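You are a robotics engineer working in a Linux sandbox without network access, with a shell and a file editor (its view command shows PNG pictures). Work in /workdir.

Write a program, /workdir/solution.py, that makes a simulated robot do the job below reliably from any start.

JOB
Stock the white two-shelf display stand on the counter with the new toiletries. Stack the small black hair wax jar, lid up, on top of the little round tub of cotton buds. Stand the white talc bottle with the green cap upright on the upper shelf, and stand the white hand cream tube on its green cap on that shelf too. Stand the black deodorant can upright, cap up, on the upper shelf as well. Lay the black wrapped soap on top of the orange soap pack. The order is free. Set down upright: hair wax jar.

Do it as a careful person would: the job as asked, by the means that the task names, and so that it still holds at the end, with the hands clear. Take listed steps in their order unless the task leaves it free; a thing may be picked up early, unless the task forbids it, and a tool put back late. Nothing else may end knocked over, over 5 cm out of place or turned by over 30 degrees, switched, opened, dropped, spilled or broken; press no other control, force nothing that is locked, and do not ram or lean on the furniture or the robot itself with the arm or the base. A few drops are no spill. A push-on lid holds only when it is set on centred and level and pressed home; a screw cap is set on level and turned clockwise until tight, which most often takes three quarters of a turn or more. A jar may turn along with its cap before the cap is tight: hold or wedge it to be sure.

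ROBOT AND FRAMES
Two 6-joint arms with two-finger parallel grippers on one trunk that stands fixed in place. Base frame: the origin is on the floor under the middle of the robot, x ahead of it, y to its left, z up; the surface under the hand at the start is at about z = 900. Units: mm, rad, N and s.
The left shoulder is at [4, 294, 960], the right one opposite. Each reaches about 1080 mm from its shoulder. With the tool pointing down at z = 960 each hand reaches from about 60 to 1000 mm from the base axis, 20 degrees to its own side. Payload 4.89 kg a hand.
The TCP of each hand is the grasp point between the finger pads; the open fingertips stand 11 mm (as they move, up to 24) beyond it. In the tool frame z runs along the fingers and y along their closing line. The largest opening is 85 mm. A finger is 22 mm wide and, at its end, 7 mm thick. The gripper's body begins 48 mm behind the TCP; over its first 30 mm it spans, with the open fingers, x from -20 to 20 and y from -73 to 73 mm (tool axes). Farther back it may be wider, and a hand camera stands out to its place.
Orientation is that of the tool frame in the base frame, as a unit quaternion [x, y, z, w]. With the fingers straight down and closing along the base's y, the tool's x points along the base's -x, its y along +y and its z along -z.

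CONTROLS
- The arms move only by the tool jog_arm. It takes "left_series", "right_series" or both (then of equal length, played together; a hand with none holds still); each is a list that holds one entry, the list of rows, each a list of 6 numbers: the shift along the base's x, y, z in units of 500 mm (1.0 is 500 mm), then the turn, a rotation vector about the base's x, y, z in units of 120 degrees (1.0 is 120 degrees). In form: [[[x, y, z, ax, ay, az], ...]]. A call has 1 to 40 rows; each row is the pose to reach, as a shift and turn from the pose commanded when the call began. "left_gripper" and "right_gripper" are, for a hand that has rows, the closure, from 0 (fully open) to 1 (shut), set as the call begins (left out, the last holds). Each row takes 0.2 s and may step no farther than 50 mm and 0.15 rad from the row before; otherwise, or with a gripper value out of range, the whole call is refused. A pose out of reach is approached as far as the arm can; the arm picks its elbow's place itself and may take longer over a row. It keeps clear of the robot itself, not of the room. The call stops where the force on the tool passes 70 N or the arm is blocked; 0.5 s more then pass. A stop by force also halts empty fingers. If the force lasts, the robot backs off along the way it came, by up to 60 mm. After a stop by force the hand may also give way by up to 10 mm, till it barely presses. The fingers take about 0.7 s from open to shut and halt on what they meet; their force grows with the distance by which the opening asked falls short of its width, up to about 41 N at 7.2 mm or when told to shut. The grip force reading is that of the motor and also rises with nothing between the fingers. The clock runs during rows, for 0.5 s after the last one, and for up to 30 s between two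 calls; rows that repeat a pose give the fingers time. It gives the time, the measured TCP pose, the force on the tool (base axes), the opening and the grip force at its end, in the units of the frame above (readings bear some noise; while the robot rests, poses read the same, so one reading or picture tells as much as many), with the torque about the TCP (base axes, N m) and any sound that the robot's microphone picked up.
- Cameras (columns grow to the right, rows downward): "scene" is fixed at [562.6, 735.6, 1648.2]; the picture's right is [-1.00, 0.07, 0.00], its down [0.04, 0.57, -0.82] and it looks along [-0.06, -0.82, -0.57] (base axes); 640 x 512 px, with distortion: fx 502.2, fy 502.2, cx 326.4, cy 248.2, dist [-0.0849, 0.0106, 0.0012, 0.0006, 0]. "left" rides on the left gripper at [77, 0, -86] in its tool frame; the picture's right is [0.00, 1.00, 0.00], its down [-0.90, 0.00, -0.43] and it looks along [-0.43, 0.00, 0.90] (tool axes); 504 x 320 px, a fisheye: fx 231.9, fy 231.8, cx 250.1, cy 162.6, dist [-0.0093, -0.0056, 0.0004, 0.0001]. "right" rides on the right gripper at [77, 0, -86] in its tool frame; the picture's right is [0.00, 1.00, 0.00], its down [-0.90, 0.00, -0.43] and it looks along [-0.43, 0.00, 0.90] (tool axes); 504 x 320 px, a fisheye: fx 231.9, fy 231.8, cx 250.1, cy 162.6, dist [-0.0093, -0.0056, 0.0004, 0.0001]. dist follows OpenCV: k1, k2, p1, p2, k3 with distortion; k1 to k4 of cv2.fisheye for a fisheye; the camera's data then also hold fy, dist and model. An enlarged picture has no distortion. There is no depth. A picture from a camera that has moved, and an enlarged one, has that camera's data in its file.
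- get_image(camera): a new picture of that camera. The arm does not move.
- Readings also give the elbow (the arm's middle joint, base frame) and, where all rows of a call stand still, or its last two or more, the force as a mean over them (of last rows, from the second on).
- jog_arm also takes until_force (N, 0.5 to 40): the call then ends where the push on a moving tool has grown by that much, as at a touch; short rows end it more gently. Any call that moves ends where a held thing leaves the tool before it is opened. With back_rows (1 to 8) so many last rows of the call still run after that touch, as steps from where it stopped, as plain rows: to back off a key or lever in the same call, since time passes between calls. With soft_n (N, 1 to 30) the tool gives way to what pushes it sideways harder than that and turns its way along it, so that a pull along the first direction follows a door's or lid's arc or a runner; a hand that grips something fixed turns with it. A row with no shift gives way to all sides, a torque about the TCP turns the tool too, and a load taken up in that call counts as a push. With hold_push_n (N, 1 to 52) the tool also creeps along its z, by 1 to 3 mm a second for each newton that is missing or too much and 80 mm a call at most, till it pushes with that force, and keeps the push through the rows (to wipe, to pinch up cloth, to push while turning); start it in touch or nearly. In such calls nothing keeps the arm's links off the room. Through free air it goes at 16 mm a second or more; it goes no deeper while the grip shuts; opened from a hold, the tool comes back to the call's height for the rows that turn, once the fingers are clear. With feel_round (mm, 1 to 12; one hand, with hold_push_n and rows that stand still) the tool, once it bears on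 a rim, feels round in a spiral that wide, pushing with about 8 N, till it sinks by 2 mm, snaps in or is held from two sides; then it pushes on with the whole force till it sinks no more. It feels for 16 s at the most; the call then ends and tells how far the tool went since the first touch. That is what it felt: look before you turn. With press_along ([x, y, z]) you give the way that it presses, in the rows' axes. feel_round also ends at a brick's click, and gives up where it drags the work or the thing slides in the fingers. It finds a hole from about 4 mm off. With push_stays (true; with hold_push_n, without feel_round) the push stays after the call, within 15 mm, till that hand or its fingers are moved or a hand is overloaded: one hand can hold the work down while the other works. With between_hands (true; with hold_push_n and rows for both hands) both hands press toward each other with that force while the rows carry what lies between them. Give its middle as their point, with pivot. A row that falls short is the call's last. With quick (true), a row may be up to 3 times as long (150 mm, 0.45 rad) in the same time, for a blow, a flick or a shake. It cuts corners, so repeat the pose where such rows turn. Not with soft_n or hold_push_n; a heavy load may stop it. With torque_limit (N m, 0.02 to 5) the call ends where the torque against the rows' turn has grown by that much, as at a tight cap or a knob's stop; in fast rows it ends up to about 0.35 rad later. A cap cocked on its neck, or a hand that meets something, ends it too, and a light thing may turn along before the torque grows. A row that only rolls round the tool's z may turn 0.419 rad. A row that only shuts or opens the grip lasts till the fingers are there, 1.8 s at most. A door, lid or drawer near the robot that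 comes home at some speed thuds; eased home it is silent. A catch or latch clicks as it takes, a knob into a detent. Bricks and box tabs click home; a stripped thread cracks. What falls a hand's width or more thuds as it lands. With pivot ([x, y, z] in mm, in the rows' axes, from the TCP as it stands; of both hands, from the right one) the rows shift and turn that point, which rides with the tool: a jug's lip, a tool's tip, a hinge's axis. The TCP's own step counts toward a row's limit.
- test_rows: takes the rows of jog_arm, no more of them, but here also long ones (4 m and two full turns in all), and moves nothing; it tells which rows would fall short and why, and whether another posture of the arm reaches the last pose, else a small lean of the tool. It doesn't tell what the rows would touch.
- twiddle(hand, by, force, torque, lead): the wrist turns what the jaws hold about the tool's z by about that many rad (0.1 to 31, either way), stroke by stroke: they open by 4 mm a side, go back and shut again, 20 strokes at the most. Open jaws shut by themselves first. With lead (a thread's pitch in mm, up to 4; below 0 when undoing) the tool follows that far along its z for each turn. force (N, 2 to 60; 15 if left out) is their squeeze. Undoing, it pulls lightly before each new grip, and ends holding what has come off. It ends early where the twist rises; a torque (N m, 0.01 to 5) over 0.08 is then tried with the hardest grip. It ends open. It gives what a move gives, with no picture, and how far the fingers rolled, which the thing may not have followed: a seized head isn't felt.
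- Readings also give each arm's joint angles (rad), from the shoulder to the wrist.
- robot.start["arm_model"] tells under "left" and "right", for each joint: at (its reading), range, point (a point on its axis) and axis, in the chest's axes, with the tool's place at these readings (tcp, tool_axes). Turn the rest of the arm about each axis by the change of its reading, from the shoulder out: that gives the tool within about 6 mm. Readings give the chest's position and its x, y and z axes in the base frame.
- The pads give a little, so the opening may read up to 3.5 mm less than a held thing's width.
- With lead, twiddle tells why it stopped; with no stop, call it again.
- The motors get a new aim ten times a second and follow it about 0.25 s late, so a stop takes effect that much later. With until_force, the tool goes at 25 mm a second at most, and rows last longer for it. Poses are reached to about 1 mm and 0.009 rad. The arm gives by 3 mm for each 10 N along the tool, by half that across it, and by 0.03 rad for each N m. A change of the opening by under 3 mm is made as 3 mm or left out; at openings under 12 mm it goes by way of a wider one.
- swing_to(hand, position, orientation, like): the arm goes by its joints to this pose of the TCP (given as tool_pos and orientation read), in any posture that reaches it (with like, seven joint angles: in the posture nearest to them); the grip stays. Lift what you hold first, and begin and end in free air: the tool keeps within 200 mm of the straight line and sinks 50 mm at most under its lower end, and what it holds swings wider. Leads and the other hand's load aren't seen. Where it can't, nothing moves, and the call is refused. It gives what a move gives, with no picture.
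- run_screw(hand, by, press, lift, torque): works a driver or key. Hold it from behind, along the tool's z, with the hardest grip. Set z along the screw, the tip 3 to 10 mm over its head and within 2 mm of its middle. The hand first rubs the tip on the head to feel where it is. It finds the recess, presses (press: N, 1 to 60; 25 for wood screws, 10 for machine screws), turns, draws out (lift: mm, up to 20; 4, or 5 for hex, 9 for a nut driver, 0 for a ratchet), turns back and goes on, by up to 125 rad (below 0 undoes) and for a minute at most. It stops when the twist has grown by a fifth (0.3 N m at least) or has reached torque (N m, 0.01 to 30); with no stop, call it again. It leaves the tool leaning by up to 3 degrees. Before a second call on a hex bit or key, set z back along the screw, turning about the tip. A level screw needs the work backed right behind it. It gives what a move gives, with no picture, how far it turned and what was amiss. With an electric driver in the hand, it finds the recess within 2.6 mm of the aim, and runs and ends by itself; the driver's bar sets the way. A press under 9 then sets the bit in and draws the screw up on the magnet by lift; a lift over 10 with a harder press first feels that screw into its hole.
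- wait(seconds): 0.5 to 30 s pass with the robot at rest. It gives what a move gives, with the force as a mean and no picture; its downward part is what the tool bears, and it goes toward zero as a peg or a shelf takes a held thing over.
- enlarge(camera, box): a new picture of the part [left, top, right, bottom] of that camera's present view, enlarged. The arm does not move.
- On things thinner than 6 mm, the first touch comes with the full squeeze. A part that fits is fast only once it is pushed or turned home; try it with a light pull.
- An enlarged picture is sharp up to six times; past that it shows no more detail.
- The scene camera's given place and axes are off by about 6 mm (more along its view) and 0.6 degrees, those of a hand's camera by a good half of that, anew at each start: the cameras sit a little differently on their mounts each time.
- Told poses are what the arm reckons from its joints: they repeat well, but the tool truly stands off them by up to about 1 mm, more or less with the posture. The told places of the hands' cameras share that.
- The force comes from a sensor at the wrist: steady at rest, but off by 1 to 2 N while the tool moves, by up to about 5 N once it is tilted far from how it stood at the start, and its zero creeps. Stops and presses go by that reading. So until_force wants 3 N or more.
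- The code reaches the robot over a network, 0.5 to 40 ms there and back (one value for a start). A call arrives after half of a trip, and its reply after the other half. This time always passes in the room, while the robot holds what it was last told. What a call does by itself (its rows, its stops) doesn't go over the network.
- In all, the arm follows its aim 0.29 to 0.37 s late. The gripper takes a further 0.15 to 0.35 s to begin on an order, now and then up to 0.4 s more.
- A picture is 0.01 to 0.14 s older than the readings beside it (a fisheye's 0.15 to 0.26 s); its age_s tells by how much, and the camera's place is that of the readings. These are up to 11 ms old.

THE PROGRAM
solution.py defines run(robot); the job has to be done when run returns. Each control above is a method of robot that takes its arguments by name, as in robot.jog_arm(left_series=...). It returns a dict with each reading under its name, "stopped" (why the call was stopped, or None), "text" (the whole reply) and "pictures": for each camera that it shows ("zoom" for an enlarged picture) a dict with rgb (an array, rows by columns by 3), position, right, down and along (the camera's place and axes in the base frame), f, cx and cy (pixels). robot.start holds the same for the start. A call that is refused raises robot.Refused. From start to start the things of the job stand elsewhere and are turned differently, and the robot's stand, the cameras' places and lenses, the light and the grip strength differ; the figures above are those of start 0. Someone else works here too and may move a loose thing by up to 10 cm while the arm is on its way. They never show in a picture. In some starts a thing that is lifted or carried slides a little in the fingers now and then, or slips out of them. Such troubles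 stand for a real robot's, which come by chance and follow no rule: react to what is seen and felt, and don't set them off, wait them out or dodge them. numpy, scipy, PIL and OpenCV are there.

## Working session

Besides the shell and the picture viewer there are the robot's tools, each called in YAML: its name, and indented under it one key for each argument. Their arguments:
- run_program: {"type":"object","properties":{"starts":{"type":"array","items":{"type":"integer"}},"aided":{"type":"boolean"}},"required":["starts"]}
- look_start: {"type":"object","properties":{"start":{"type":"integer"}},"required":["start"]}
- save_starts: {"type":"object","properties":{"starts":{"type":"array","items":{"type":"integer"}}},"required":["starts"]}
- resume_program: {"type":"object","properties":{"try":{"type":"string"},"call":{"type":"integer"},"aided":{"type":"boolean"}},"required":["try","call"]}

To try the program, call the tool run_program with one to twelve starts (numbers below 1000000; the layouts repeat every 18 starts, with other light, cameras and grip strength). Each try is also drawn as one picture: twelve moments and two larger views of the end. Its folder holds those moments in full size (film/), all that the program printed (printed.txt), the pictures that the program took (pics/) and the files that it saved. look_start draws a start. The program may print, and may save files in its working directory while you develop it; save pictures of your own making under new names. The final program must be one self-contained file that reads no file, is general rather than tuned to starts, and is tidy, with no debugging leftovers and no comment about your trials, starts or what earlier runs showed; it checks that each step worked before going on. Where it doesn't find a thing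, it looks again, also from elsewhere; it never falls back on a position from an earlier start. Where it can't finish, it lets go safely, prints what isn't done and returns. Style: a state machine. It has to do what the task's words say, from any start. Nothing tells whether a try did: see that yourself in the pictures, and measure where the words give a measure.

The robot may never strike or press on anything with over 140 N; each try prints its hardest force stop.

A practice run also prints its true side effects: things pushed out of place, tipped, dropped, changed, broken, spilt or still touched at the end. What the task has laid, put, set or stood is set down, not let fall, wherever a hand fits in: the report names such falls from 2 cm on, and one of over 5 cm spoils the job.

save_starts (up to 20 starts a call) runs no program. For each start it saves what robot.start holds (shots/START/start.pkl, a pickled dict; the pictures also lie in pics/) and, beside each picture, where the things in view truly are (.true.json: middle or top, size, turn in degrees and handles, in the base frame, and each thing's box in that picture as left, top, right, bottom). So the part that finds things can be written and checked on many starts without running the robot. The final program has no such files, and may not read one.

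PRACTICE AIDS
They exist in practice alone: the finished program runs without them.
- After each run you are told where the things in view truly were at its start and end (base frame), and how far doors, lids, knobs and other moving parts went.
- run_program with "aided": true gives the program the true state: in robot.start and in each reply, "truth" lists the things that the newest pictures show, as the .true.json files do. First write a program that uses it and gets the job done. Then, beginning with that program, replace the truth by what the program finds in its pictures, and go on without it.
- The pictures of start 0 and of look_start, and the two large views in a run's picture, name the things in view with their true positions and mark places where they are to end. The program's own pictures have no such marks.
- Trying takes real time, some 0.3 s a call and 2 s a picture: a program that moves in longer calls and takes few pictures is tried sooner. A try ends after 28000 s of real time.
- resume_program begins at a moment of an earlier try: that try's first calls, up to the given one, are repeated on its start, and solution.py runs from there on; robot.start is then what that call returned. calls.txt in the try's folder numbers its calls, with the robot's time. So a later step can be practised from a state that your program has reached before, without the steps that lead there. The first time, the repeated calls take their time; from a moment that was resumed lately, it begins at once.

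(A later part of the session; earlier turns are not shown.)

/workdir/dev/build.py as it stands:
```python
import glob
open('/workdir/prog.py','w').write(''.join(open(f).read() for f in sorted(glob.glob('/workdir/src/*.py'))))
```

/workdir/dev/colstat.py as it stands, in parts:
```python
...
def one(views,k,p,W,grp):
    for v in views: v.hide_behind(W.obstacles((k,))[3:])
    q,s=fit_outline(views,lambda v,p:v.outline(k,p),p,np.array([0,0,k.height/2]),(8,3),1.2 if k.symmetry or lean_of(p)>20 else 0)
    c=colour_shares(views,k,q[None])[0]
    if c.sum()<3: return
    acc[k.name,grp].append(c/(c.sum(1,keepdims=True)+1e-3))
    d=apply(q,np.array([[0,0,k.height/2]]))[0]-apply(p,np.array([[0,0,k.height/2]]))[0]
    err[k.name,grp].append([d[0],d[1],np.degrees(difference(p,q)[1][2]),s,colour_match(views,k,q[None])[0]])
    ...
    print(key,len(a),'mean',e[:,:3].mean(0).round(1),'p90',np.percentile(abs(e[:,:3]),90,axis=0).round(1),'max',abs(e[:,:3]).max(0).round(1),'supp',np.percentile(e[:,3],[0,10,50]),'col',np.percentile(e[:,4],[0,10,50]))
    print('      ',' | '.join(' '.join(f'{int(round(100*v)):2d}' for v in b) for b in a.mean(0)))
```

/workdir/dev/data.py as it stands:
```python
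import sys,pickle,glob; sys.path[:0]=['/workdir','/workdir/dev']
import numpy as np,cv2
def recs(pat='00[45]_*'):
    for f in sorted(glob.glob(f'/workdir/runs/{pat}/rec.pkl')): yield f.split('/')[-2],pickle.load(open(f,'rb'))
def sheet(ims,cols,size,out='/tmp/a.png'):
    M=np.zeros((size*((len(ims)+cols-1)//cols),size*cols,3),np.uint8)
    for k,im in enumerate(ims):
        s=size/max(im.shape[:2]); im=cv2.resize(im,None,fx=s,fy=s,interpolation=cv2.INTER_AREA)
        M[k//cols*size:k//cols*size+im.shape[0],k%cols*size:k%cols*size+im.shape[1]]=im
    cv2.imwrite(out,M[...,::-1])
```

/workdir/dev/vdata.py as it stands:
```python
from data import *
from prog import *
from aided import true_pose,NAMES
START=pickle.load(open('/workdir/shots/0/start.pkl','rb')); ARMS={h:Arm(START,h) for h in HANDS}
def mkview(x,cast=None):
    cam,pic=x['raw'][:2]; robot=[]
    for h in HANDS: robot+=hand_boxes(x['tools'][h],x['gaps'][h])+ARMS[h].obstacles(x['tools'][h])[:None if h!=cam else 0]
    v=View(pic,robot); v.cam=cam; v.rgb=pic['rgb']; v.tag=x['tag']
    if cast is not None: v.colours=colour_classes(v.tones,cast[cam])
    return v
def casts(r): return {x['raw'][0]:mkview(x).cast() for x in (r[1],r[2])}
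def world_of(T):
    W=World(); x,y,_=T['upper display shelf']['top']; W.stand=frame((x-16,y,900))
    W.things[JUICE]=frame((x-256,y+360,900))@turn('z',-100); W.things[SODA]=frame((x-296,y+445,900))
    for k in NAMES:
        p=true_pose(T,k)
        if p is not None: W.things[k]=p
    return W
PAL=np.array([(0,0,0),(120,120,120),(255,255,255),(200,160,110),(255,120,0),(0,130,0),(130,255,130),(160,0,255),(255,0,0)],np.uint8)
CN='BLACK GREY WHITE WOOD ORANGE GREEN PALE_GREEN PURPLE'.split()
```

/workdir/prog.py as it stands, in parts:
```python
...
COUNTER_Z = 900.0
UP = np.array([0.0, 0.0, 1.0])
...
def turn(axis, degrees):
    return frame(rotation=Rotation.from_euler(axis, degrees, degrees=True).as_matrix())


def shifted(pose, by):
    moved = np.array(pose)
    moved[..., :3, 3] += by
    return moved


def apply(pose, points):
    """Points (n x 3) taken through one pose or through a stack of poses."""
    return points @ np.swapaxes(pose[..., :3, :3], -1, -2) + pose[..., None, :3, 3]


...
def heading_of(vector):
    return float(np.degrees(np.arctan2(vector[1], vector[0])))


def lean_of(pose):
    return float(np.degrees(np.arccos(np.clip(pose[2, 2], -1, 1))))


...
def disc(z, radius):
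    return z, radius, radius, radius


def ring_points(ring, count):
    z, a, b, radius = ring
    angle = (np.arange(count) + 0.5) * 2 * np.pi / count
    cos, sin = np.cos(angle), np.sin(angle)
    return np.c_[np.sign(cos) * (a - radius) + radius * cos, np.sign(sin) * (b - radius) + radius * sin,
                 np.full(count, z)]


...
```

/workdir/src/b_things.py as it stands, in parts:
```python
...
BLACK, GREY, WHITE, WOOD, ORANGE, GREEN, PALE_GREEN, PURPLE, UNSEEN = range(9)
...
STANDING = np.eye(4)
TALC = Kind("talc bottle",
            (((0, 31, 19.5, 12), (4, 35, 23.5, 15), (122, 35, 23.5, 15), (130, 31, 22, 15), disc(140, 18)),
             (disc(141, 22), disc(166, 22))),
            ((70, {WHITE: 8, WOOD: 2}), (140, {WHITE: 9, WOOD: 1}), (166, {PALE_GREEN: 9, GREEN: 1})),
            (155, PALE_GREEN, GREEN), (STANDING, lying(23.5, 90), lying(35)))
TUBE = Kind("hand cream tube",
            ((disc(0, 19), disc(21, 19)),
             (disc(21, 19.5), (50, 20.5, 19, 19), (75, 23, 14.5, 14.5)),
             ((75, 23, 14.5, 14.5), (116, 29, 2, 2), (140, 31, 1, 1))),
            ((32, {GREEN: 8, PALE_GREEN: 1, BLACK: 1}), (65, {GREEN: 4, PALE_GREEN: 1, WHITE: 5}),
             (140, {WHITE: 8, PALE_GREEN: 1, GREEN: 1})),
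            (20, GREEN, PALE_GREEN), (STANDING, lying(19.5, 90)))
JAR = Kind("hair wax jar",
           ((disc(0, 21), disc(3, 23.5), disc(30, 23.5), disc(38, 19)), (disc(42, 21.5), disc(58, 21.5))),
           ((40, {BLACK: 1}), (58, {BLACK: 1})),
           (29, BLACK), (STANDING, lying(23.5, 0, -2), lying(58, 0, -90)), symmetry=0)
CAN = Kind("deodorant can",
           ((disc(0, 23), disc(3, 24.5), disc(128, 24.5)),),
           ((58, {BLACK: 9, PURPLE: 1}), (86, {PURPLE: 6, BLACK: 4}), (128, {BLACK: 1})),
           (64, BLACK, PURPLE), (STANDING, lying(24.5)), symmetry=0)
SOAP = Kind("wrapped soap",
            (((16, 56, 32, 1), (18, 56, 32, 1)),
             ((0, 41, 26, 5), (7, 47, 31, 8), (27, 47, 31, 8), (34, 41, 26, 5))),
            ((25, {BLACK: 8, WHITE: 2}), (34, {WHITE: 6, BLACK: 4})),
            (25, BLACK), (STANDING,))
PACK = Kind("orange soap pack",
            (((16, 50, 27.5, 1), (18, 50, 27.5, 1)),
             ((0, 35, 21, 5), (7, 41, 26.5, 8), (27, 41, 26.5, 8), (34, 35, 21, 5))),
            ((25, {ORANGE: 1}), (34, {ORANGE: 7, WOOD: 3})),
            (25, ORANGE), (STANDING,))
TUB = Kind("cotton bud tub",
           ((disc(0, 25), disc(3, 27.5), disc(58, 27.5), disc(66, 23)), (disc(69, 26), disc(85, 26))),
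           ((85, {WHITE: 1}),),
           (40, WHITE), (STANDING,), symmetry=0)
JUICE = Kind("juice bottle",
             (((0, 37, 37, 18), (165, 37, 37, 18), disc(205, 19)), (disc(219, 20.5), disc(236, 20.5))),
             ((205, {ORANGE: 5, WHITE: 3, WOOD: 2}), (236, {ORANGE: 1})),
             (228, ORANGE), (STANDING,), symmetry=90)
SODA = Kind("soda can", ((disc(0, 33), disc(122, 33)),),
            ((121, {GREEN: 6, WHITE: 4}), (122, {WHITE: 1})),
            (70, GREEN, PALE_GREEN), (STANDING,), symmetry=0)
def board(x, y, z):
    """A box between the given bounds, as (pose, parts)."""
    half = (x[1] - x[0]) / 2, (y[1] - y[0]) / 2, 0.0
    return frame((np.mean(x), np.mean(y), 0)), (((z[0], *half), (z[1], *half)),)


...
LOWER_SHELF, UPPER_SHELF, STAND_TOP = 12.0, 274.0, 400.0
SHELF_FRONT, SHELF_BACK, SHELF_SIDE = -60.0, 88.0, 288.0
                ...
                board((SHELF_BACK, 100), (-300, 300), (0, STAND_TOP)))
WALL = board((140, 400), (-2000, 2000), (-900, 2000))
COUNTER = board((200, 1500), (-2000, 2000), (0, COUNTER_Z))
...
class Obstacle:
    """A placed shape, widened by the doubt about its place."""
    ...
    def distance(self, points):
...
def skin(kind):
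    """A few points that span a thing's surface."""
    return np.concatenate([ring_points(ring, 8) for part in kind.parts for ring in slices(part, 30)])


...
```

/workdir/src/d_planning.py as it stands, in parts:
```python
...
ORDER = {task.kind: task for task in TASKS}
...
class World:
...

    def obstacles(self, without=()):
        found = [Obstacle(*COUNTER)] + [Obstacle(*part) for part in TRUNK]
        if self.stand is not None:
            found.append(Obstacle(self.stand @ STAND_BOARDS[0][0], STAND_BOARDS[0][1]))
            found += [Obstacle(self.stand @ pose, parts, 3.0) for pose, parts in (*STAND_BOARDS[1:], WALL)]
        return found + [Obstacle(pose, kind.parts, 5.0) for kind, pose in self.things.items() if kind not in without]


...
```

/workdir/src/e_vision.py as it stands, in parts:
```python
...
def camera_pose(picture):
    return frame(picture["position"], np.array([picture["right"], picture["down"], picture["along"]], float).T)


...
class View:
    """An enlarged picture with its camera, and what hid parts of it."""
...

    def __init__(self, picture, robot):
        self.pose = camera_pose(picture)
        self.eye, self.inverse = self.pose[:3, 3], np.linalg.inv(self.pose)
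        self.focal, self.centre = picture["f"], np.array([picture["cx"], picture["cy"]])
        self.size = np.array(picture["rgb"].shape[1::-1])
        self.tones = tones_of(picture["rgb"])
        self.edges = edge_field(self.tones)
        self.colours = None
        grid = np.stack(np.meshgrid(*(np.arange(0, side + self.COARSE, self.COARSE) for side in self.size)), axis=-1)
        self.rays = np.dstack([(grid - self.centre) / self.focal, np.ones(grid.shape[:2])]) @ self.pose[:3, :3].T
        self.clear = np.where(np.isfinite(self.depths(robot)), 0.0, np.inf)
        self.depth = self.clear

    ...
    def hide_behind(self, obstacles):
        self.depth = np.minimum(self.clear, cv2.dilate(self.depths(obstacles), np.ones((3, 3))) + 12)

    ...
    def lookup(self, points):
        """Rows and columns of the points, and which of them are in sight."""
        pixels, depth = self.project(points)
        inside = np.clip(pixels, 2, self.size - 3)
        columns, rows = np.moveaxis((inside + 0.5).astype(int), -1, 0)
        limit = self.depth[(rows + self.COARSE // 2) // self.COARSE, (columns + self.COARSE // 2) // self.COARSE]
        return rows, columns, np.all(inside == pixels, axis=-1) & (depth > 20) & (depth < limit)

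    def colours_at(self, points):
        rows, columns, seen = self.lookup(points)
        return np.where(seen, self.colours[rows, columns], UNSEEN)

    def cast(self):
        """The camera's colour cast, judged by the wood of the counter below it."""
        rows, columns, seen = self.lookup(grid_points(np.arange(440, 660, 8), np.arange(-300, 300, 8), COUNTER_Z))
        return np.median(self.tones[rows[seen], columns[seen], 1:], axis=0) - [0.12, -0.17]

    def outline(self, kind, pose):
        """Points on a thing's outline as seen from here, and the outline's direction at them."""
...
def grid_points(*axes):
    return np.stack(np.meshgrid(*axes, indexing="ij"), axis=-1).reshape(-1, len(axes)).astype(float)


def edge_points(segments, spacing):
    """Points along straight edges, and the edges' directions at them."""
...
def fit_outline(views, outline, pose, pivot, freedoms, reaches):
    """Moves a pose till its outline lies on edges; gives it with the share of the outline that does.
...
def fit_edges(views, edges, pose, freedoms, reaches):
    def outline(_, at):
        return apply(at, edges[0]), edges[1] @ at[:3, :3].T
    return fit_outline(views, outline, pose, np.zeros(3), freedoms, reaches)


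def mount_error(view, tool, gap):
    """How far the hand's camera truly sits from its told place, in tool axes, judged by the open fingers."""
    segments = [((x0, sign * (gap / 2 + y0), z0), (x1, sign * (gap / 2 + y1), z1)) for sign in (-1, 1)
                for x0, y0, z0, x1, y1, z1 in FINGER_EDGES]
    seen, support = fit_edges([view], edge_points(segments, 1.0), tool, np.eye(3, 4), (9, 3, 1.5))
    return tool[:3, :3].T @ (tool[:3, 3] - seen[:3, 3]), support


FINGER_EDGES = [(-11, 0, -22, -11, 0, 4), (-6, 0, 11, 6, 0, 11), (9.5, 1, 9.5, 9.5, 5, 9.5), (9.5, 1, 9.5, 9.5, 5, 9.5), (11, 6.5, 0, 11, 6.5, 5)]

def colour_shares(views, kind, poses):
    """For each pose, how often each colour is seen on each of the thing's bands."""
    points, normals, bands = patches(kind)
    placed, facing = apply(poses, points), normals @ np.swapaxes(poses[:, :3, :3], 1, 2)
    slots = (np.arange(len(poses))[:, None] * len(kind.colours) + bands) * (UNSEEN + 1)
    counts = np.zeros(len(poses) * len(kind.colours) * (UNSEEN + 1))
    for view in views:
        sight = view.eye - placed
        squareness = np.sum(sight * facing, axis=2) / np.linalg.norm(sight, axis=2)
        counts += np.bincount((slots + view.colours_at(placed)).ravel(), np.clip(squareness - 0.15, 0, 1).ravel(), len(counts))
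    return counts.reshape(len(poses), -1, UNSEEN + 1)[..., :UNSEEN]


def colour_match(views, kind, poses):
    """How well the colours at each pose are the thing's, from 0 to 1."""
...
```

```bash
cd /workdir && python3 - <<'E'
p='src/e_vision.py'; s=open(p).read()
s=s.replace('''    def __init__(self, picture, robot):
        self.pose = camera_pose(picture)
''','''    def __init__(self, picture, robot=(), offset=0.0):
        self.pose = shifted(camera_pose(picture), offset)
''')
s=s.replace("FINGER_EDGES = [(-11, 0, -22, -11, 0, 4), (-6, 0, 11, 6, 0, 11), (9.5, 1, 9.5, 9.5, 5, 9.5), (9.5, 1, 9.5, 9.5, 5, 9.5), (11, 6.5, 0, 11, 6.5, 5)]",
"FINGER_EDGES = [(-11, 0.1, -22, -11, 0.1, 4), (-6, 0.1, 11, 6, 0.1, 11), (9.6, 1, 9.6, 9.6, 5, 9.6), (9.6, 1, 9.6, 9.6, 5, 9.6), (11, 5.9, 0, 11, 5.9, 5)]")
open(p,'w').write(s)
p='dev/vdata.py'; s=open(p).read()
s=s.replace("v=View(pic,robot);","v=View(pic,robot,x['tools'][cam][:3,:3]@cast[cam][1] if cast else 0);").replace("v.tones,cast[cam])","v.tones,cast[cam][0])")
s=s.replace("def casts(r): return {x['raw'][0]:mkview(x).cast() for x in (r[1],r[2])}",'''def casts(r):
    out={}
    for x in (r[1],r[2]):
        h=x['raw'][0]; es=[]
        for y in r[:8]:
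            if y['raw'][0]==h:
                v=View(y['raw'][1]); t=y['tools'][h]
                if v.lookup(apply(t,np.array([[0,46,0],[0,-46,0.]])))[2].all(): es.append(mount_error(v,t,y['gaps'][h])[0])
        out[h]=(mkview(x).cast(),np.mean(es,0) if es else np.zeros(3))
    return out''')
open(p,'w').write(s)
p='dev/colstat.py'; s=open(p).read()
s=s.replace("np.array([0,0,k.height/2]),(8,3),1.2 if k.symmetry or lean_of(p)>20 else 0)","np.array([0,0,k.height/2]),np.diag([1,1,0,1.2])[[0,1,3][:3 if k.symmetry or lean_of(p)>20 else 2]],(8,3))")
s=s.replace("    print('      ',","    if len(sys.argv)>1: print('      ',")
open(p,'w').write(s)
E
python3 dev/build.py; time python3 dev/colstat.py
```

```text
['BLACK', 'GREY', 'WHITE', 'WOOD', 'ORANGE', 'GREEN', 'PALE_GREEN', 'PURPLE']
('cotton bud tub', 'survey') 10 mean [-0.4 -1.4  0. ] p90 [2.7 2.7 0. ] max [2.7 2.7 0. ] supp [0.55 0.6  0.62] col [0.94 0.96 0.96]
('cotton bud tub', 'target') 9 mean [-0.5  0.   0. ] p90 [2.7 1.3 0. ] max [2.7 1.3 0. ] supp [0.72 0.73 0.76] col [0.94 0.94 0.95]
('deodorant can', 'aim') 11 mean [-0.   0.  -0.2] p90 [0.8 0.5 0.6] max [0.8 0.5 0.6] supp [0.88 0.89 0.9 ] col [0.78 0.8  0.9 ]
('deodorant can', 'between') 11 mean [ 0.6  0.1 -0.1] p90 [1.3 0.5 0.6] max [1.7 0.8 0.6] supp [0.8  0.81 0.84] col [0.61 0.63 0.67]
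('deodorant can', 'placed') 11 mean [1.6 0.2 0. ] p90 [2.7 0.5 0. ] max [3.2 0.8 0. ] supp [0.9  0.92 0.93] col [0.78 0.8  0.85]
('deodorant can', 'survey') 10 mean [-0.3 -0.8 -0.6] p90 [2.7 2.8 1.1] max [2.7 3.7 2. ] supp [0.89 0.9  0.93] col [0.8  0.87 0.89]
('hair wax jar', 'aim') 9 mean [0.6 0.2 0. ] p90 [2.4 0.6 0. ] max [2.8 0.8 0. ] supp [0.72 0.75 0.77] col [0.96 0.96 0.97]
('hair wax jar', 'between') 9 mean [1.4 0.  0. ] p90 [2.3 1.  0. ] max [2.3 1.  0. ] supp [0.58 0.58 0.61] col [0.94 0.96 0.97]
('hair wax jar', 'placed') 9 mean [1.3 0.1 0. ] p90 [2.9 0.9 0. ] max [3.7 1.3 0. ] supp [0.82 0.82 0.83] col [0.96 0.96 0.97]
('hair wax jar', 'survey') 10 mean [ 0.9 -0.9  0. ] p90 [1.5 1.5 0. ] max [3.2 2.7 0. ] supp [0.91 0.92 0.93] col [0.11 0.37 0.74]
('hand cream tube', 'aim') 13 mean [-0.1 -0.2 -0.1] p90 [2.4 1.9 2.7] max [3.2 3.2 3.6] supp [0.7  0.7  0.79] col [0.66 0.74 0.84]
('hand cream tube', 'between') 13 mean [ 0.3  0.1 -0.3] p90 [1.  1.8 8.9] max [2.2 2.3 9.2] supp [0.74 0.8  0.84] col [0.31 0.56 0.73]
('hand cream tube', 'placed') 10 mean [-1.3 -0.3  0.9] p90 [3.2 0.8 4.9] max [3.3 0.8 9. ] supp [0.65 0.67 0.7 ] col [0.82 0.84 0.89]
('hand cream tube', 'survey') 10 mean [ 0.3 -1.7  0.5] p90 [1.4 3.2 5.1] max [2.2 3.5 6.2] supp [0.68 0.7  0.75] col [0.33 0.37 0.52]
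('juice bottle', 'survey') 10 mean [-2.2 -2.9 -4.9] p90 [4.1 6.  6.3] max [4.7 7.2 7.2] supp [0.7  0.71 0.72] col [0.9  0.95 0.96]
('orange soap pack', 'survey') 10 mean [-1.2 -1.2  0. ] p90 [4.5 2.7 1. ] max [4.5 3.2 1. ] supp [0.83 0.84 0.87] col [0.7  0.72 0.78]
('orange soap pack', 'target') 9 mean [ 0.6 -0.1  0.1] p90 [2.2 1.3 0.6] max [2.2 1.3 0.6] supp [0.86 0.87 0.89] col [0.74 0.74 0.83]
('soda can', 'survey') 10 mean [-1.3  6.8  0. ] p90 [2.7 8.6 0. ] max [ 3.5 10.   0. ] supp [0.55 0.56 0.61] col [0.47 0.47 0.52]
('talc bottle', 'aim') 11 mean [ 1.  -0.5 -1.2] p90 [2.5 3.5 4. ] max [3.2 3.8 4. ] supp [0.71 0.71 0.78] col [0.72 0.86 0.93]
('talc bottle', 'between') 11 mean [ 0.8 -0.6 -2.4] p90 [ 4.  5. 10.] max [ 5.   5.5 13.2] supp [0.7  0.72 0.75] col [0.51 0.52 0.71]
('talc bottle', 'placed') 11 mean [ 2.7 -0.8 -0.7] p90 [3.2 1.3 2.4] max [3.7 1.8 2.8] supp [0.71 0.71 0.74] col [0.86 0.87 0.91]
('talc bottle', 'survey') 10 mean [ 1.5 -1.5  0.9] p90 [4.2 2.8 2.8] max [6.2 3.7 8.2] supp [0.68 0.68 0.84] col [0.75 0.76 0.87]
('wrapped soap', 'aim') 15 mean [-0.4  0.5  0.1] p90 [1.8 1.6 1. ] max [11.  11.   3.4] supp [0.36 0.63 0.7 ] col [0.49 0.74 0.84]
('wrapped soap', 'between') 13 mean [ 1.6 -0.4 -0.6] p90 [3.2 4.3 1.9] max [3.7 4.5 3. ] supp [0.63 0.63 0.67] col [0.7  0.74 0.85]
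('wrapped soap', 'placed') 9 mean [ 0.3 -0.6 -0.1] p90 [1.9 1.3 0.1] max [2.2 1.3 0.6] supp [0.63 0.66 0.75] col [0.47 0.48 0.73]
('wrapped soap', 'survey') 10 mean [ 0.7 -1.3  0.1] p90 [2.7 2.7 0.6] max [3.2 2.7 0.6] supp [0.76 0.78 0.83] col [0.57 0.57 0.69]
real	0m52.404s
user	0m48.888s
sys	0m0.761s
```

```bash
cd /workdir && python3 - <<'E'
p='src/b_things.py'; s=open(p).read()
R=[("((70, {WHITE: 8, WOOD: 2}), (140, {WHITE: 9, WOOD: 1}), (166, {PALE_GREEN: 9, GREEN: 1}))","((70, {WHITE: 7, WOOD: 3}), (140, {WHITE: 9, WOOD: 1}), (166, {PALE_GREEN: 18, GREEN: 1, WHITE: 1}))"),
("""((32, {GREEN: 8, PALE_GREEN: 1, BLACK: 1}), (65, {GREEN: 4, PALE_GREEN: 1, WHITE: 5}),
             (140, {WHITE: 8, PALE_GREEN: 1, GREEN: 1})),""","""((32, {GREEN: 5, PALE_GREEN: 3, BLACK: 1, WOOD: 1}), (65, {GREEN: 4, PALE_GREEN: 2, WHITE: 2, WOOD: 2}),
             (140, {WHITE: 14, WOOD: 4, PALE_GREEN: 1, GREEN: 1})),"""),
("((40, {BLACK: 1}), (58, {BLACK: 1})),\n           (29, BLACK)","((40, {BLACK: 9, GREY: 1}), (58, {BLACK: 7, GREY: 3})),\n           (29, BLACK, GREY)"),
("((58, {BLACK: 9, PURPLE: 1}), (86, {PURPLE: 6, BLACK: 4}), (128, {BLACK: 1}))","((46, {BLACK: 8, GREY: 1, PURPLE: 1}), (86, {PURPLE: 8, BLACK: 2}), (128, {BLACK: 9, GREY: 1}))"),
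("((25, {BLACK: 8, WHITE: 2}), (34, {WHITE: 6, BLACK: 4}))","((25, {BLACK: 6, GREY: 2, WHITE: 1, WOOD: 1}), (34, {WHITE: 7, BLACK: 2, GREY: 1}))"),
("(25, BLACK), (STANDING,))","(25, BLACK, GREY), (STANDING,))"),
("((25, {ORANGE: 1}), (34, {ORANGE: 7, WOOD: 3}))","((25, {ORANGE: 8, WOOD: 2}), (34, {ORANGE: 6, WOOD: 2, WHITE: 2}))"),
("((85, {WHITE: 1}),)","((85, {WHITE: 9, GREY: 1}),)"),
("((205, {ORANGE: 5, WHITE: 3, WOOD: 2})","((205, {ORANGE: 6, WOOD: 3, WHITE: 1})"),
("((121, {GREEN: 6, WHITE: 4}), (122, {WHITE: 1}))","((121, {GREEN: 3, PALE_GREEN: 3, WOOD: 3, WHITE: 1}), (122, {WHITE: 8, GREY: 1, PALE_GREEN: 1}))"),
]
for a,b in R:
    assert a in s,a; s=s.replace(a,b)
s=s.replace('''WALL = board(''','''STAND_EDGES = [((-100, -300, 0), (-100, 300, 0)), ((100, -300, STAND_TOP), (100, 300, STAND_TOP)),
               ((SHELF_FRONT, -280, UPPER_SHELF - 12), (SHELF_FRONT, 280, UPPER_SHELF - 12)),
               *(edge for y in (-300, 300) for edge in (((-100, y, LOWER_SHELF), (SHELF_FRONT, y, LOWER_SHELF)),
                                                        ((SHELF_FRONT, y, LOWER_SHELF), (SHELF_FRONT, y, STAND_TOP)),
                                                        ((SHELF_FRONT, y, STAND_TOP), (100, y, STAND_TOP))))]
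WALL = board(''')
open(p,'w').write(s)

p='src/e_vision.py'; s=open(p).read()
s+='''def find_stand(views):
    """The stand's pose from its white base on the wood and from its edges, or None."""
    along, ends = np.linspace(-270, 270, 10), (-92, -80, -68)
    white = np.r_[grid_points([-88], along, [LOWER_SHELF]), grid_points(ends, [-288, 288], [LOWER_SHELF])]
    wood = np.r_[grid_points([-112], along, [0]), grid_points(ends, [-316, 316], [0])]
    places = grid_points(np.arange(600, 1001, 10), np.arange(-300, 301, 10), [COUNTER_Z])
    poses = placed(places, [turn("z", yaw) for yaw in range(-15, 16, 3)])
    votes = 0
    for points, colour in ((white, WHITE), (wood, WOOD)):
        colours = np.array([view.colours_at(apply(poses, points)) for view in views])
        votes += np.sum(np.sum(colours == colour, axis=0) / np.maximum(np.sum(colours != UNSEEN, axis=0), 1), axis=1)
    pose, support = fit_edges(views, edge_points(STAND_EDGES, 10), poses[np.argmax(votes)], np.diag([1, 1, 0, 0.2])[[0, 1, 3]], (16, 6, 3))
    return pose, support, votes.max() / 32


def placed(places, poses):
    """Each of the poses shifted to each of the places."""
    result = np.tile(poses, (len(places), 1, 1, 1))
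    result[:, :, :3, 3] += places[:, None]
    return result.reshape(-1, 4, 4)


def middle(kind, pose):
    return apply(pose, np.array([[0, 0, kind.height / 2]]))[..., 0, :]


@dataclass
class Sighting:
    pose: np.ndarray
    colour: float
    support: float

    @property
    def score(self):
        return self.colour * self.support


def refine(views, kind, pose, reaches=(14, 4), turning=True):
    """The pose near the given one that fits the views best."""
    views = [view for view in views if view.lookup(apply(pose, skin(kind)))[2].mean() > 0.2]
    if not views:
        return Sighting(pose, 0.0, 0.0)
    freedoms = [(1, 0, 0, 0), (0, 1, 0, 0)]
    if turning and (kind.symmetry or abs(pose[2, 2]) < 0.7):
        freedoms.append((0, 0, 0, 1.2))
    pose, support = fit_outline(views, lambda view, at: view.outline(kind, at), pose, kind.height / 2 * UP, freedoms, reaches)
    return Sighting(pose, float(colour_match(views, kind, pose[None])[0]), support)


def proposals(views, kind, places):
    """Poses of the thing that put its marked part where the views show that part's colours."""
    height, *colours = kind.mark
    near = [cv2.blur(np.isin(view.colours, colours).astype(np.float32), (15, 15)) > 0.06 for view in views]
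    poses = []
    for rest in kind.rests:
        mark = apply(rest, height * UP[None])[0]
        votes = 0
        for view, mask in zip(views, near):
            rows, columns, seen = view.lookup(places + mark[2] * UP)
            votes += np.where(seen, np.where(mask[rows, columns], 1.0, -0.7), 0.0)
        yaws = range(0, 360, 15) if abs(rest[2, 2]) < 0.7 else range(0, kind.symmetry or 1, 30)
        poses.append(placed(places[votes > 0], [turn("z", yaw) @ shifted(rest, -mark * [1, 1, 0]) for yaw in yaws]))
    return np.concatenate(poses)


def search(views, kind, places, others):
    """The best sighting of a thing that rests on one of the places, clear of the others."""
    def clear(poses):
        axis = apply(poses, np.outer([0.25, 0.5, 0.75], kind.height * UP))
        return np.min([other.distance(axis) for other in others], axis=(0, -1)) > 0

    poses = proposals(views, kind, places)
    poses = poses[clear(poses)]
    if not len(poses):
        return []
    match = np.concatenate([colour_match(views, kind, batch) for batch in np.array_split(poses, 1 + len(poses) // 2000)])
    double = np.arctan2(poses[:, 1, 0], poses[:, 0, 0]) * 2
    keys = np.c_[poses[:, :3, 3], middle(kind, poses), 22 * np.cos(double), 22 * np.sin(double)]
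    sightings, best = [], match.max()
    while match.max() > max(0.45, best * (0.7 if len(sightings) < 12 else 0.93)) and len(sightings) < 150:
        seed = np.argmax(match)
        match[np.linalg.norm(keys - keys[seed], axis=1) < 30] = 0
        sightings.append(refine(views, kind, poses[seed]))
    return sorted((one for one in sightings if clear(one.pose)), key=lambda one: -one.score), len(poses), len(sightings)


'''
open(p,'w').write(s.replace('    placed, facing = apply(poses, points)','    spots, facing = apply(poses, points)').replace('view.eye - placed','view.eye - spots').replace('view.colours_at(placed)','view.colours_at(spots)'))
p='src/d_planning.py'; s=open(p).read()
s=s.replace("    def obstacles(self, without=()):\n        found = [Obstacle(*COUNTER)]",'''    def places(self, kind):
        """Points on the counter, the shelves and the things where a thing may rest."""
        upper = grid_points(np.arange(SHELF_FRONT, SHELF_BACK, 10), np.arange(-SHELF_SIDE, SHELF_SIDE, 10), [UPPER_SHELF])
        if kind is TUB:
            return apply(self.stand, upper)
        lower = grid_points(np.arange(-480, 180, 10), np.arange(-540, 540, 10), [0])
        lower[np.all(np.abs(lower[:, :2]) < [100, 300], axis=1), 2] = LOWER_SHELF
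        places = [apply(self.stand, np.r_[lower, upper])]
        base = ORDER[kind].onto if kind in ORDER else None
        if base in self.things:
            places.append(apply(self.things[base], grid_points([-10, 0, 10], [-10, 0, 10], [base.height])))
        return np.concatenate(places)

    def obstacles(self, without=()):
        found = [Obstacle(*COUNTER)]''')
open(p,'w').write(s)
E
python3 dev/build.py; cat > dev/searchtest.py <<'E'
import sys,time; sys.path[:0]=['/workdir','/workdir/dev']
from vdata import *
np.set_printoptions(linewidth=200,suppress=True,precision=1)
def perr(k,p,q):
    d=np.linalg.norm(middle(k,p)-middle(k,q)); a=np.degrees(np.arccos(np.clip(p[:3,2]@q[:3,2],-1,1)))
    if k.symmetry and a<20: a=abs((heading_of(p[:3,0])-heading_of(q[:3,0])+k.symmetry/2)%k.symmetry-k.symmetry/2) if abs(p[2,2])>.7 else a
    return d,a
if __name__=='__main__':
  for n,r in recs(sys.argv[1]):
    c=casts(r); T=world_of(r[0]['truth'] if n>'006' else r[8]['truth']); V=[mkview(r[i],c) for i in((1,2,5,6) if n>'006' else (1,2,4,5))]
    t0=time.time(); W=World(); W.stand,s,vt=find_stand(V); print(n,'stand',W.stand[:2,3]-T.stand[:2,3],round(heading_of(W.stand[:3,0]),1),round(s,2),round(vt,2),round(time.time()-t0,1),'s')
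    for k in (JUICE,SODA,TALC,TUBE,CAN,PACK,SOAP,TUB,JAR):
        t0=time.time(); obs=W.obstacles()[3:]
        for v in V: v.hide_behind(obs)
        S,npo,ns=search(V,k,W.places(k),obs) or ([],0,0)
        if not S: print('   ',k.name,'NONE'); continue
        W.things[k]=S[0].pose; e=perr(k,S[0].pose,T.things[k])
        wrong=[x for x in S if (lambda e:e[0]>15 or e[1]>30)(perr(k,x.pose,T.things[k]))]
        w=wrong[0] if wrong else None
        print(f"    {k.name:17s} err {e[0]:5.1f} {e[1]:4.0f}  c{S[0].colour:.2f} s{S[0].support:.2f} ={S[0].score:.2f}", f"| wrong {w.score:.2f} c{w.colour:.2f} {np.array(perr(k,w.pose,T.things[k]))}" if w else '|', npo,ns,f'{time.time()-t0:.1f}s','<<<<<' if e[0]>10 or e[1]>15 else '')
E
python3 dev/searchtest.py '007_start3*' | head -50
```

```text
007_start36 stand [ 2.2 -1. ] 0.0 0.87 1.0 0.4 s
    juice bottle      err   1.3    7  c0.98 s0.73 =0.71 | wrong 0.44 c0.98 [15.3 20.8] 297 12 0.1s 
    soda can          err   6.6    0  c0.85 s0.63 =0.54 | wrong 0.42 c0.93 [22.3  0. ] 117 12 0.1s 
    talc bottle       err   1.5    2  c0.87 s0.68 =0.59 | wrong 0.51 c0.92 [ 1.5 46. ] 4936 25 0.8s 
    hand cream tube   err   1.4    0  c0.84 s0.75 =0.63 | wrong 0.29 c0.87 [ 4.6 77. ] 1423 12 0.4s 
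    deodorant can     err   2.2    1  c0.91 s0.93 =0.85 | wrong 0.83 c0.91 [  2.2 179.2] 11555 12 1.4s 
    orange soap pack  err   1.5    0  c0.95 s0.86 =0.82 | wrong 0.44 c0.79 [25.9  1.2] 558 12 0.6s 
    wrapped soap      err 258.5   37  c0.79 s0.33 =0.26 | wrong 0.26 c0.79 [258.5  36.8] 6432 12 1.2s <<<<<
    cotton bud tub    err   2.2    0  c0.99 s0.55 =0.55 | wrong 0.36 c0.98 [72.5  0. ] 854 140 1.0s 
    hair wax jar      err 144.0   92  c0.89 s0.42 =0.37 | wrong 0.37 c0.89 [144.  92.] 22459 37 2.1s <<<<<
007_start38 stand [ 8.5 -0.5] 0.5 0.87 0.99 0.4 s
    juice bottle      err   0.8    2  c0.99 s0.74 =0.73 | wrong 0.45 c0.97 [15.2 10.4] 342 12 0.2s 
    soda can          err   5.2    0  c0.87 s0.56 =0.48 | wrong 0.48 c0.63 [823.5   0. ] 151 12 0.1s 
    talc bottle       err   4.6   36  c0.83 s0.66 =0.55 | wrong 0.55 c0.83 [ 4.6 36.2] 6176 31 1.5s <<<<<
    hand cream tube   err   3.2   10  c0.88 s0.66 =0.58 | wrong 0.26 c0.91 [ 6.5 48.8] 2404 12 1.1s 
    deodorant can     err   1.5    0  c0.90 s0.93 =0.84 | wrong 0.83 c0.93 [  1. 179.] 13665 12 1.8s 
    orange soap pack  err   3.2    8  c0.97 s0.61 =0.60 | wrong 0.39 c0.64 [18.2  1.2] 600 12 0.7s 
    wrapped soap      err   3.7    0  c0.86 s0.80 =0.68 | wrong 0.47 c0.85 [15.5  0.4] 6822 19 1.2s 
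    cotton bud tub    err   0.5    0  c0.99 s0.64 =0.63 | wrong 0.38 c0.94 [460.3   0. ] 855 140 1.4s 
    hair wax jar      err 124.5   92  c0.87 s0.43 =0.38 | wrong 0.38 c0.87 [124.5  92. ] 23193 39 2.2s <<<<<
007_start39 stand [-0.3  0. ] 0.0 0.89 1.0 0.4 s
    juice bottle      err   3.1    8  c0.99 s0.67 =0.66 | wrong 0.62 c0.98 [ 2.2 30.8] 366 12 0.3s 
    soda can          err  10.7    0  c0.89 s0.62 =0.55 | wrong 0.40 c0.88 [19.3  0. ] 113 11 0.2s <<<<<
    talc bottle       err 107.6   90  c0.83 s0.47 =0.39 | wrong 0.39 c0.83 [107.6  90. ] 4243 12 0.9s <<<<<
    hand cream tube   err   1.9    0  c0.75 s0.75 =0.56 | wrong 0.24 c0.78 [ 1.7 61.8] 1820 12 0.7s 
    deodorant can     err   3.6    1  c0.93 s0.93 =0.87 | wrong 0.84 c0.90 [  2.9 179. ] 9501 12 1.8s 
    orange soap pack  err   4.5    1  c0.96 s0.86 =0.83 | wrong 0.35 c0.91 [38.   8.4] 582 12 1.0s 
    wrapped soap      err 230.0   88  c0.77 s0.25 =0.19 | wrong 0.19 c0.77 [230.   87.8] 6642 13 0.9s <<<<<
    cotton bud tub    err   3.1    0  c0.99 s0.60 =0.60 | wrong 0.31 c0.97 [472.   0.] 824 136 0.9s 
    hair wax jar      err 273.5    0  c0.89 s0.31 =0.27 | wrong 0.27 c0.89 [273.5   0. ] 23985 12 1.5s <<<<<
```

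```bash
cd /workdir && cat > /tmp/v1.py <<'E'
import sys; sys.path[:0]=['/workdir','/workdir/dev']
from vdata import *
np.set_printoptions(linewidth=220,suppress=True,precision=0)
Z=np.arange(4,128,6); print(' '*22,Z)
for n,r in list(recs('00[57]*'))[5:19]:
    c=casts(r)
    for x in ([r[1]] if n>'006' else [x for x in r if x['tag'] in('aim deodorant can','placed deodorant can')]):
        v=mkview(x,c); p=world_of(x['truth']).things[CAN]; p=refine([v],CAN,p).pose; out=[]
        for z in Z:
            N=ring_points(disc(0,1),32); P=apply(p,N*24+z*UP); s=v.eye-P; f=np.sum(s*(N@p[:3,:3].T),1)/np.linalg.norm(s,axis=1)>.4
            a,b,seen=v.lookup(P); m=f&seen
            out.append(np.median(v.tones[a[m],b[m],2]-c[v.cam][0][1])*100 if m.any() else 0)
        print(n,x['tag'][:6].ljust(7),' '.join(f'{int(a):3d}' for a in out))
E
python3 /tmp/v1.py
```

```text
                       [  4  10  16  22  28  34  40  46  52  58  64  70  76  82  88  94 100 106 112 118 124]
005_start24 aim de    2   1   1   2   2   1  16  20  23  27  31  37  41   0   0   0   1   0   1   0   1
005_start24 placed   -4   0   1   3   2   2  13  17  24  30  37  48  53   2   2   1   2   2   1   2   2
005_start29 aim de    3   0   1   2   0   0  14  20  20  26  34  43  42   0   0   1   1   1   1   1   2
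005_start29 placed    0   0   2   3   3   2  14  19  25  31  39  45  50   2   3   1   2   3   2   2   2
005_start30 aim de   -3   0   2   3   2   2  15  19  26  34  58  67  70   0   0   1   0   0   0  -1   0
005_start30 placed   -2  -2  -1  -2   0  -1  16  25  35  45  51  61  44   0   0   0   0   0   0   1   0
005_start32 aim de    1   1   0   0   2   0  17  20  23  28  34  41  44   0   1   0   1   1   0   1   1
005_start32 placed   -3  -1   1   2   2   2  14  18  26  34  42  49  55   2   2   2   1   2   2   3   3
005_start33 aim de    2   2  -1   2   3   1  14  17  20  28  33  39  39   0   1   1   2   1   2   2   1
005_start33 placed   -3   2   2   3   4   4  16  22  28  34  42  49  56   3   4   2   2   3   2   3   3
005_start35 aim de    1   1   0   1   1   3  15  18  21  27  33  39  41   0   1   0   0   1   2   1   3
005_start35 placed   -4   1   1   3   3   4  15  20  25  33  40  49  56   2   2   2   2   2   2   2   3
007_start36 survey    0   4   3   2   5   5  14  22  28  33  42  50  48   4   1   3   1   3   1   2  -1
007_start38 survey   -4   0  -1   3   2   2  10  18  27  32  44  59  44   0   0   0   0   1   0   1   0
007_start39 survey   -4   0   0   3   3   4  13  23  29  42  50  59  53   3   0   0   1   0   0   0  -5
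007_start41 survey   -8   0  -1   4   4   4  12  19  27  35  43  53  52   4   0   2   1   1   1   1   0
007_start42 survey   -4   0   0   2   1   3  13  20  28  38  48  60  51   3  -1   0   0   0   0   0  -8
007_start44 survey    0   2   0   3   2   4  13  23  31  41  49  55  44   2   0   0   2   1   2   1  -7
007_start45 survey   -2  -1   0   2   1   1  11  22  29  32  48  54  50   5   1   1   1   1   1   0  -4
```

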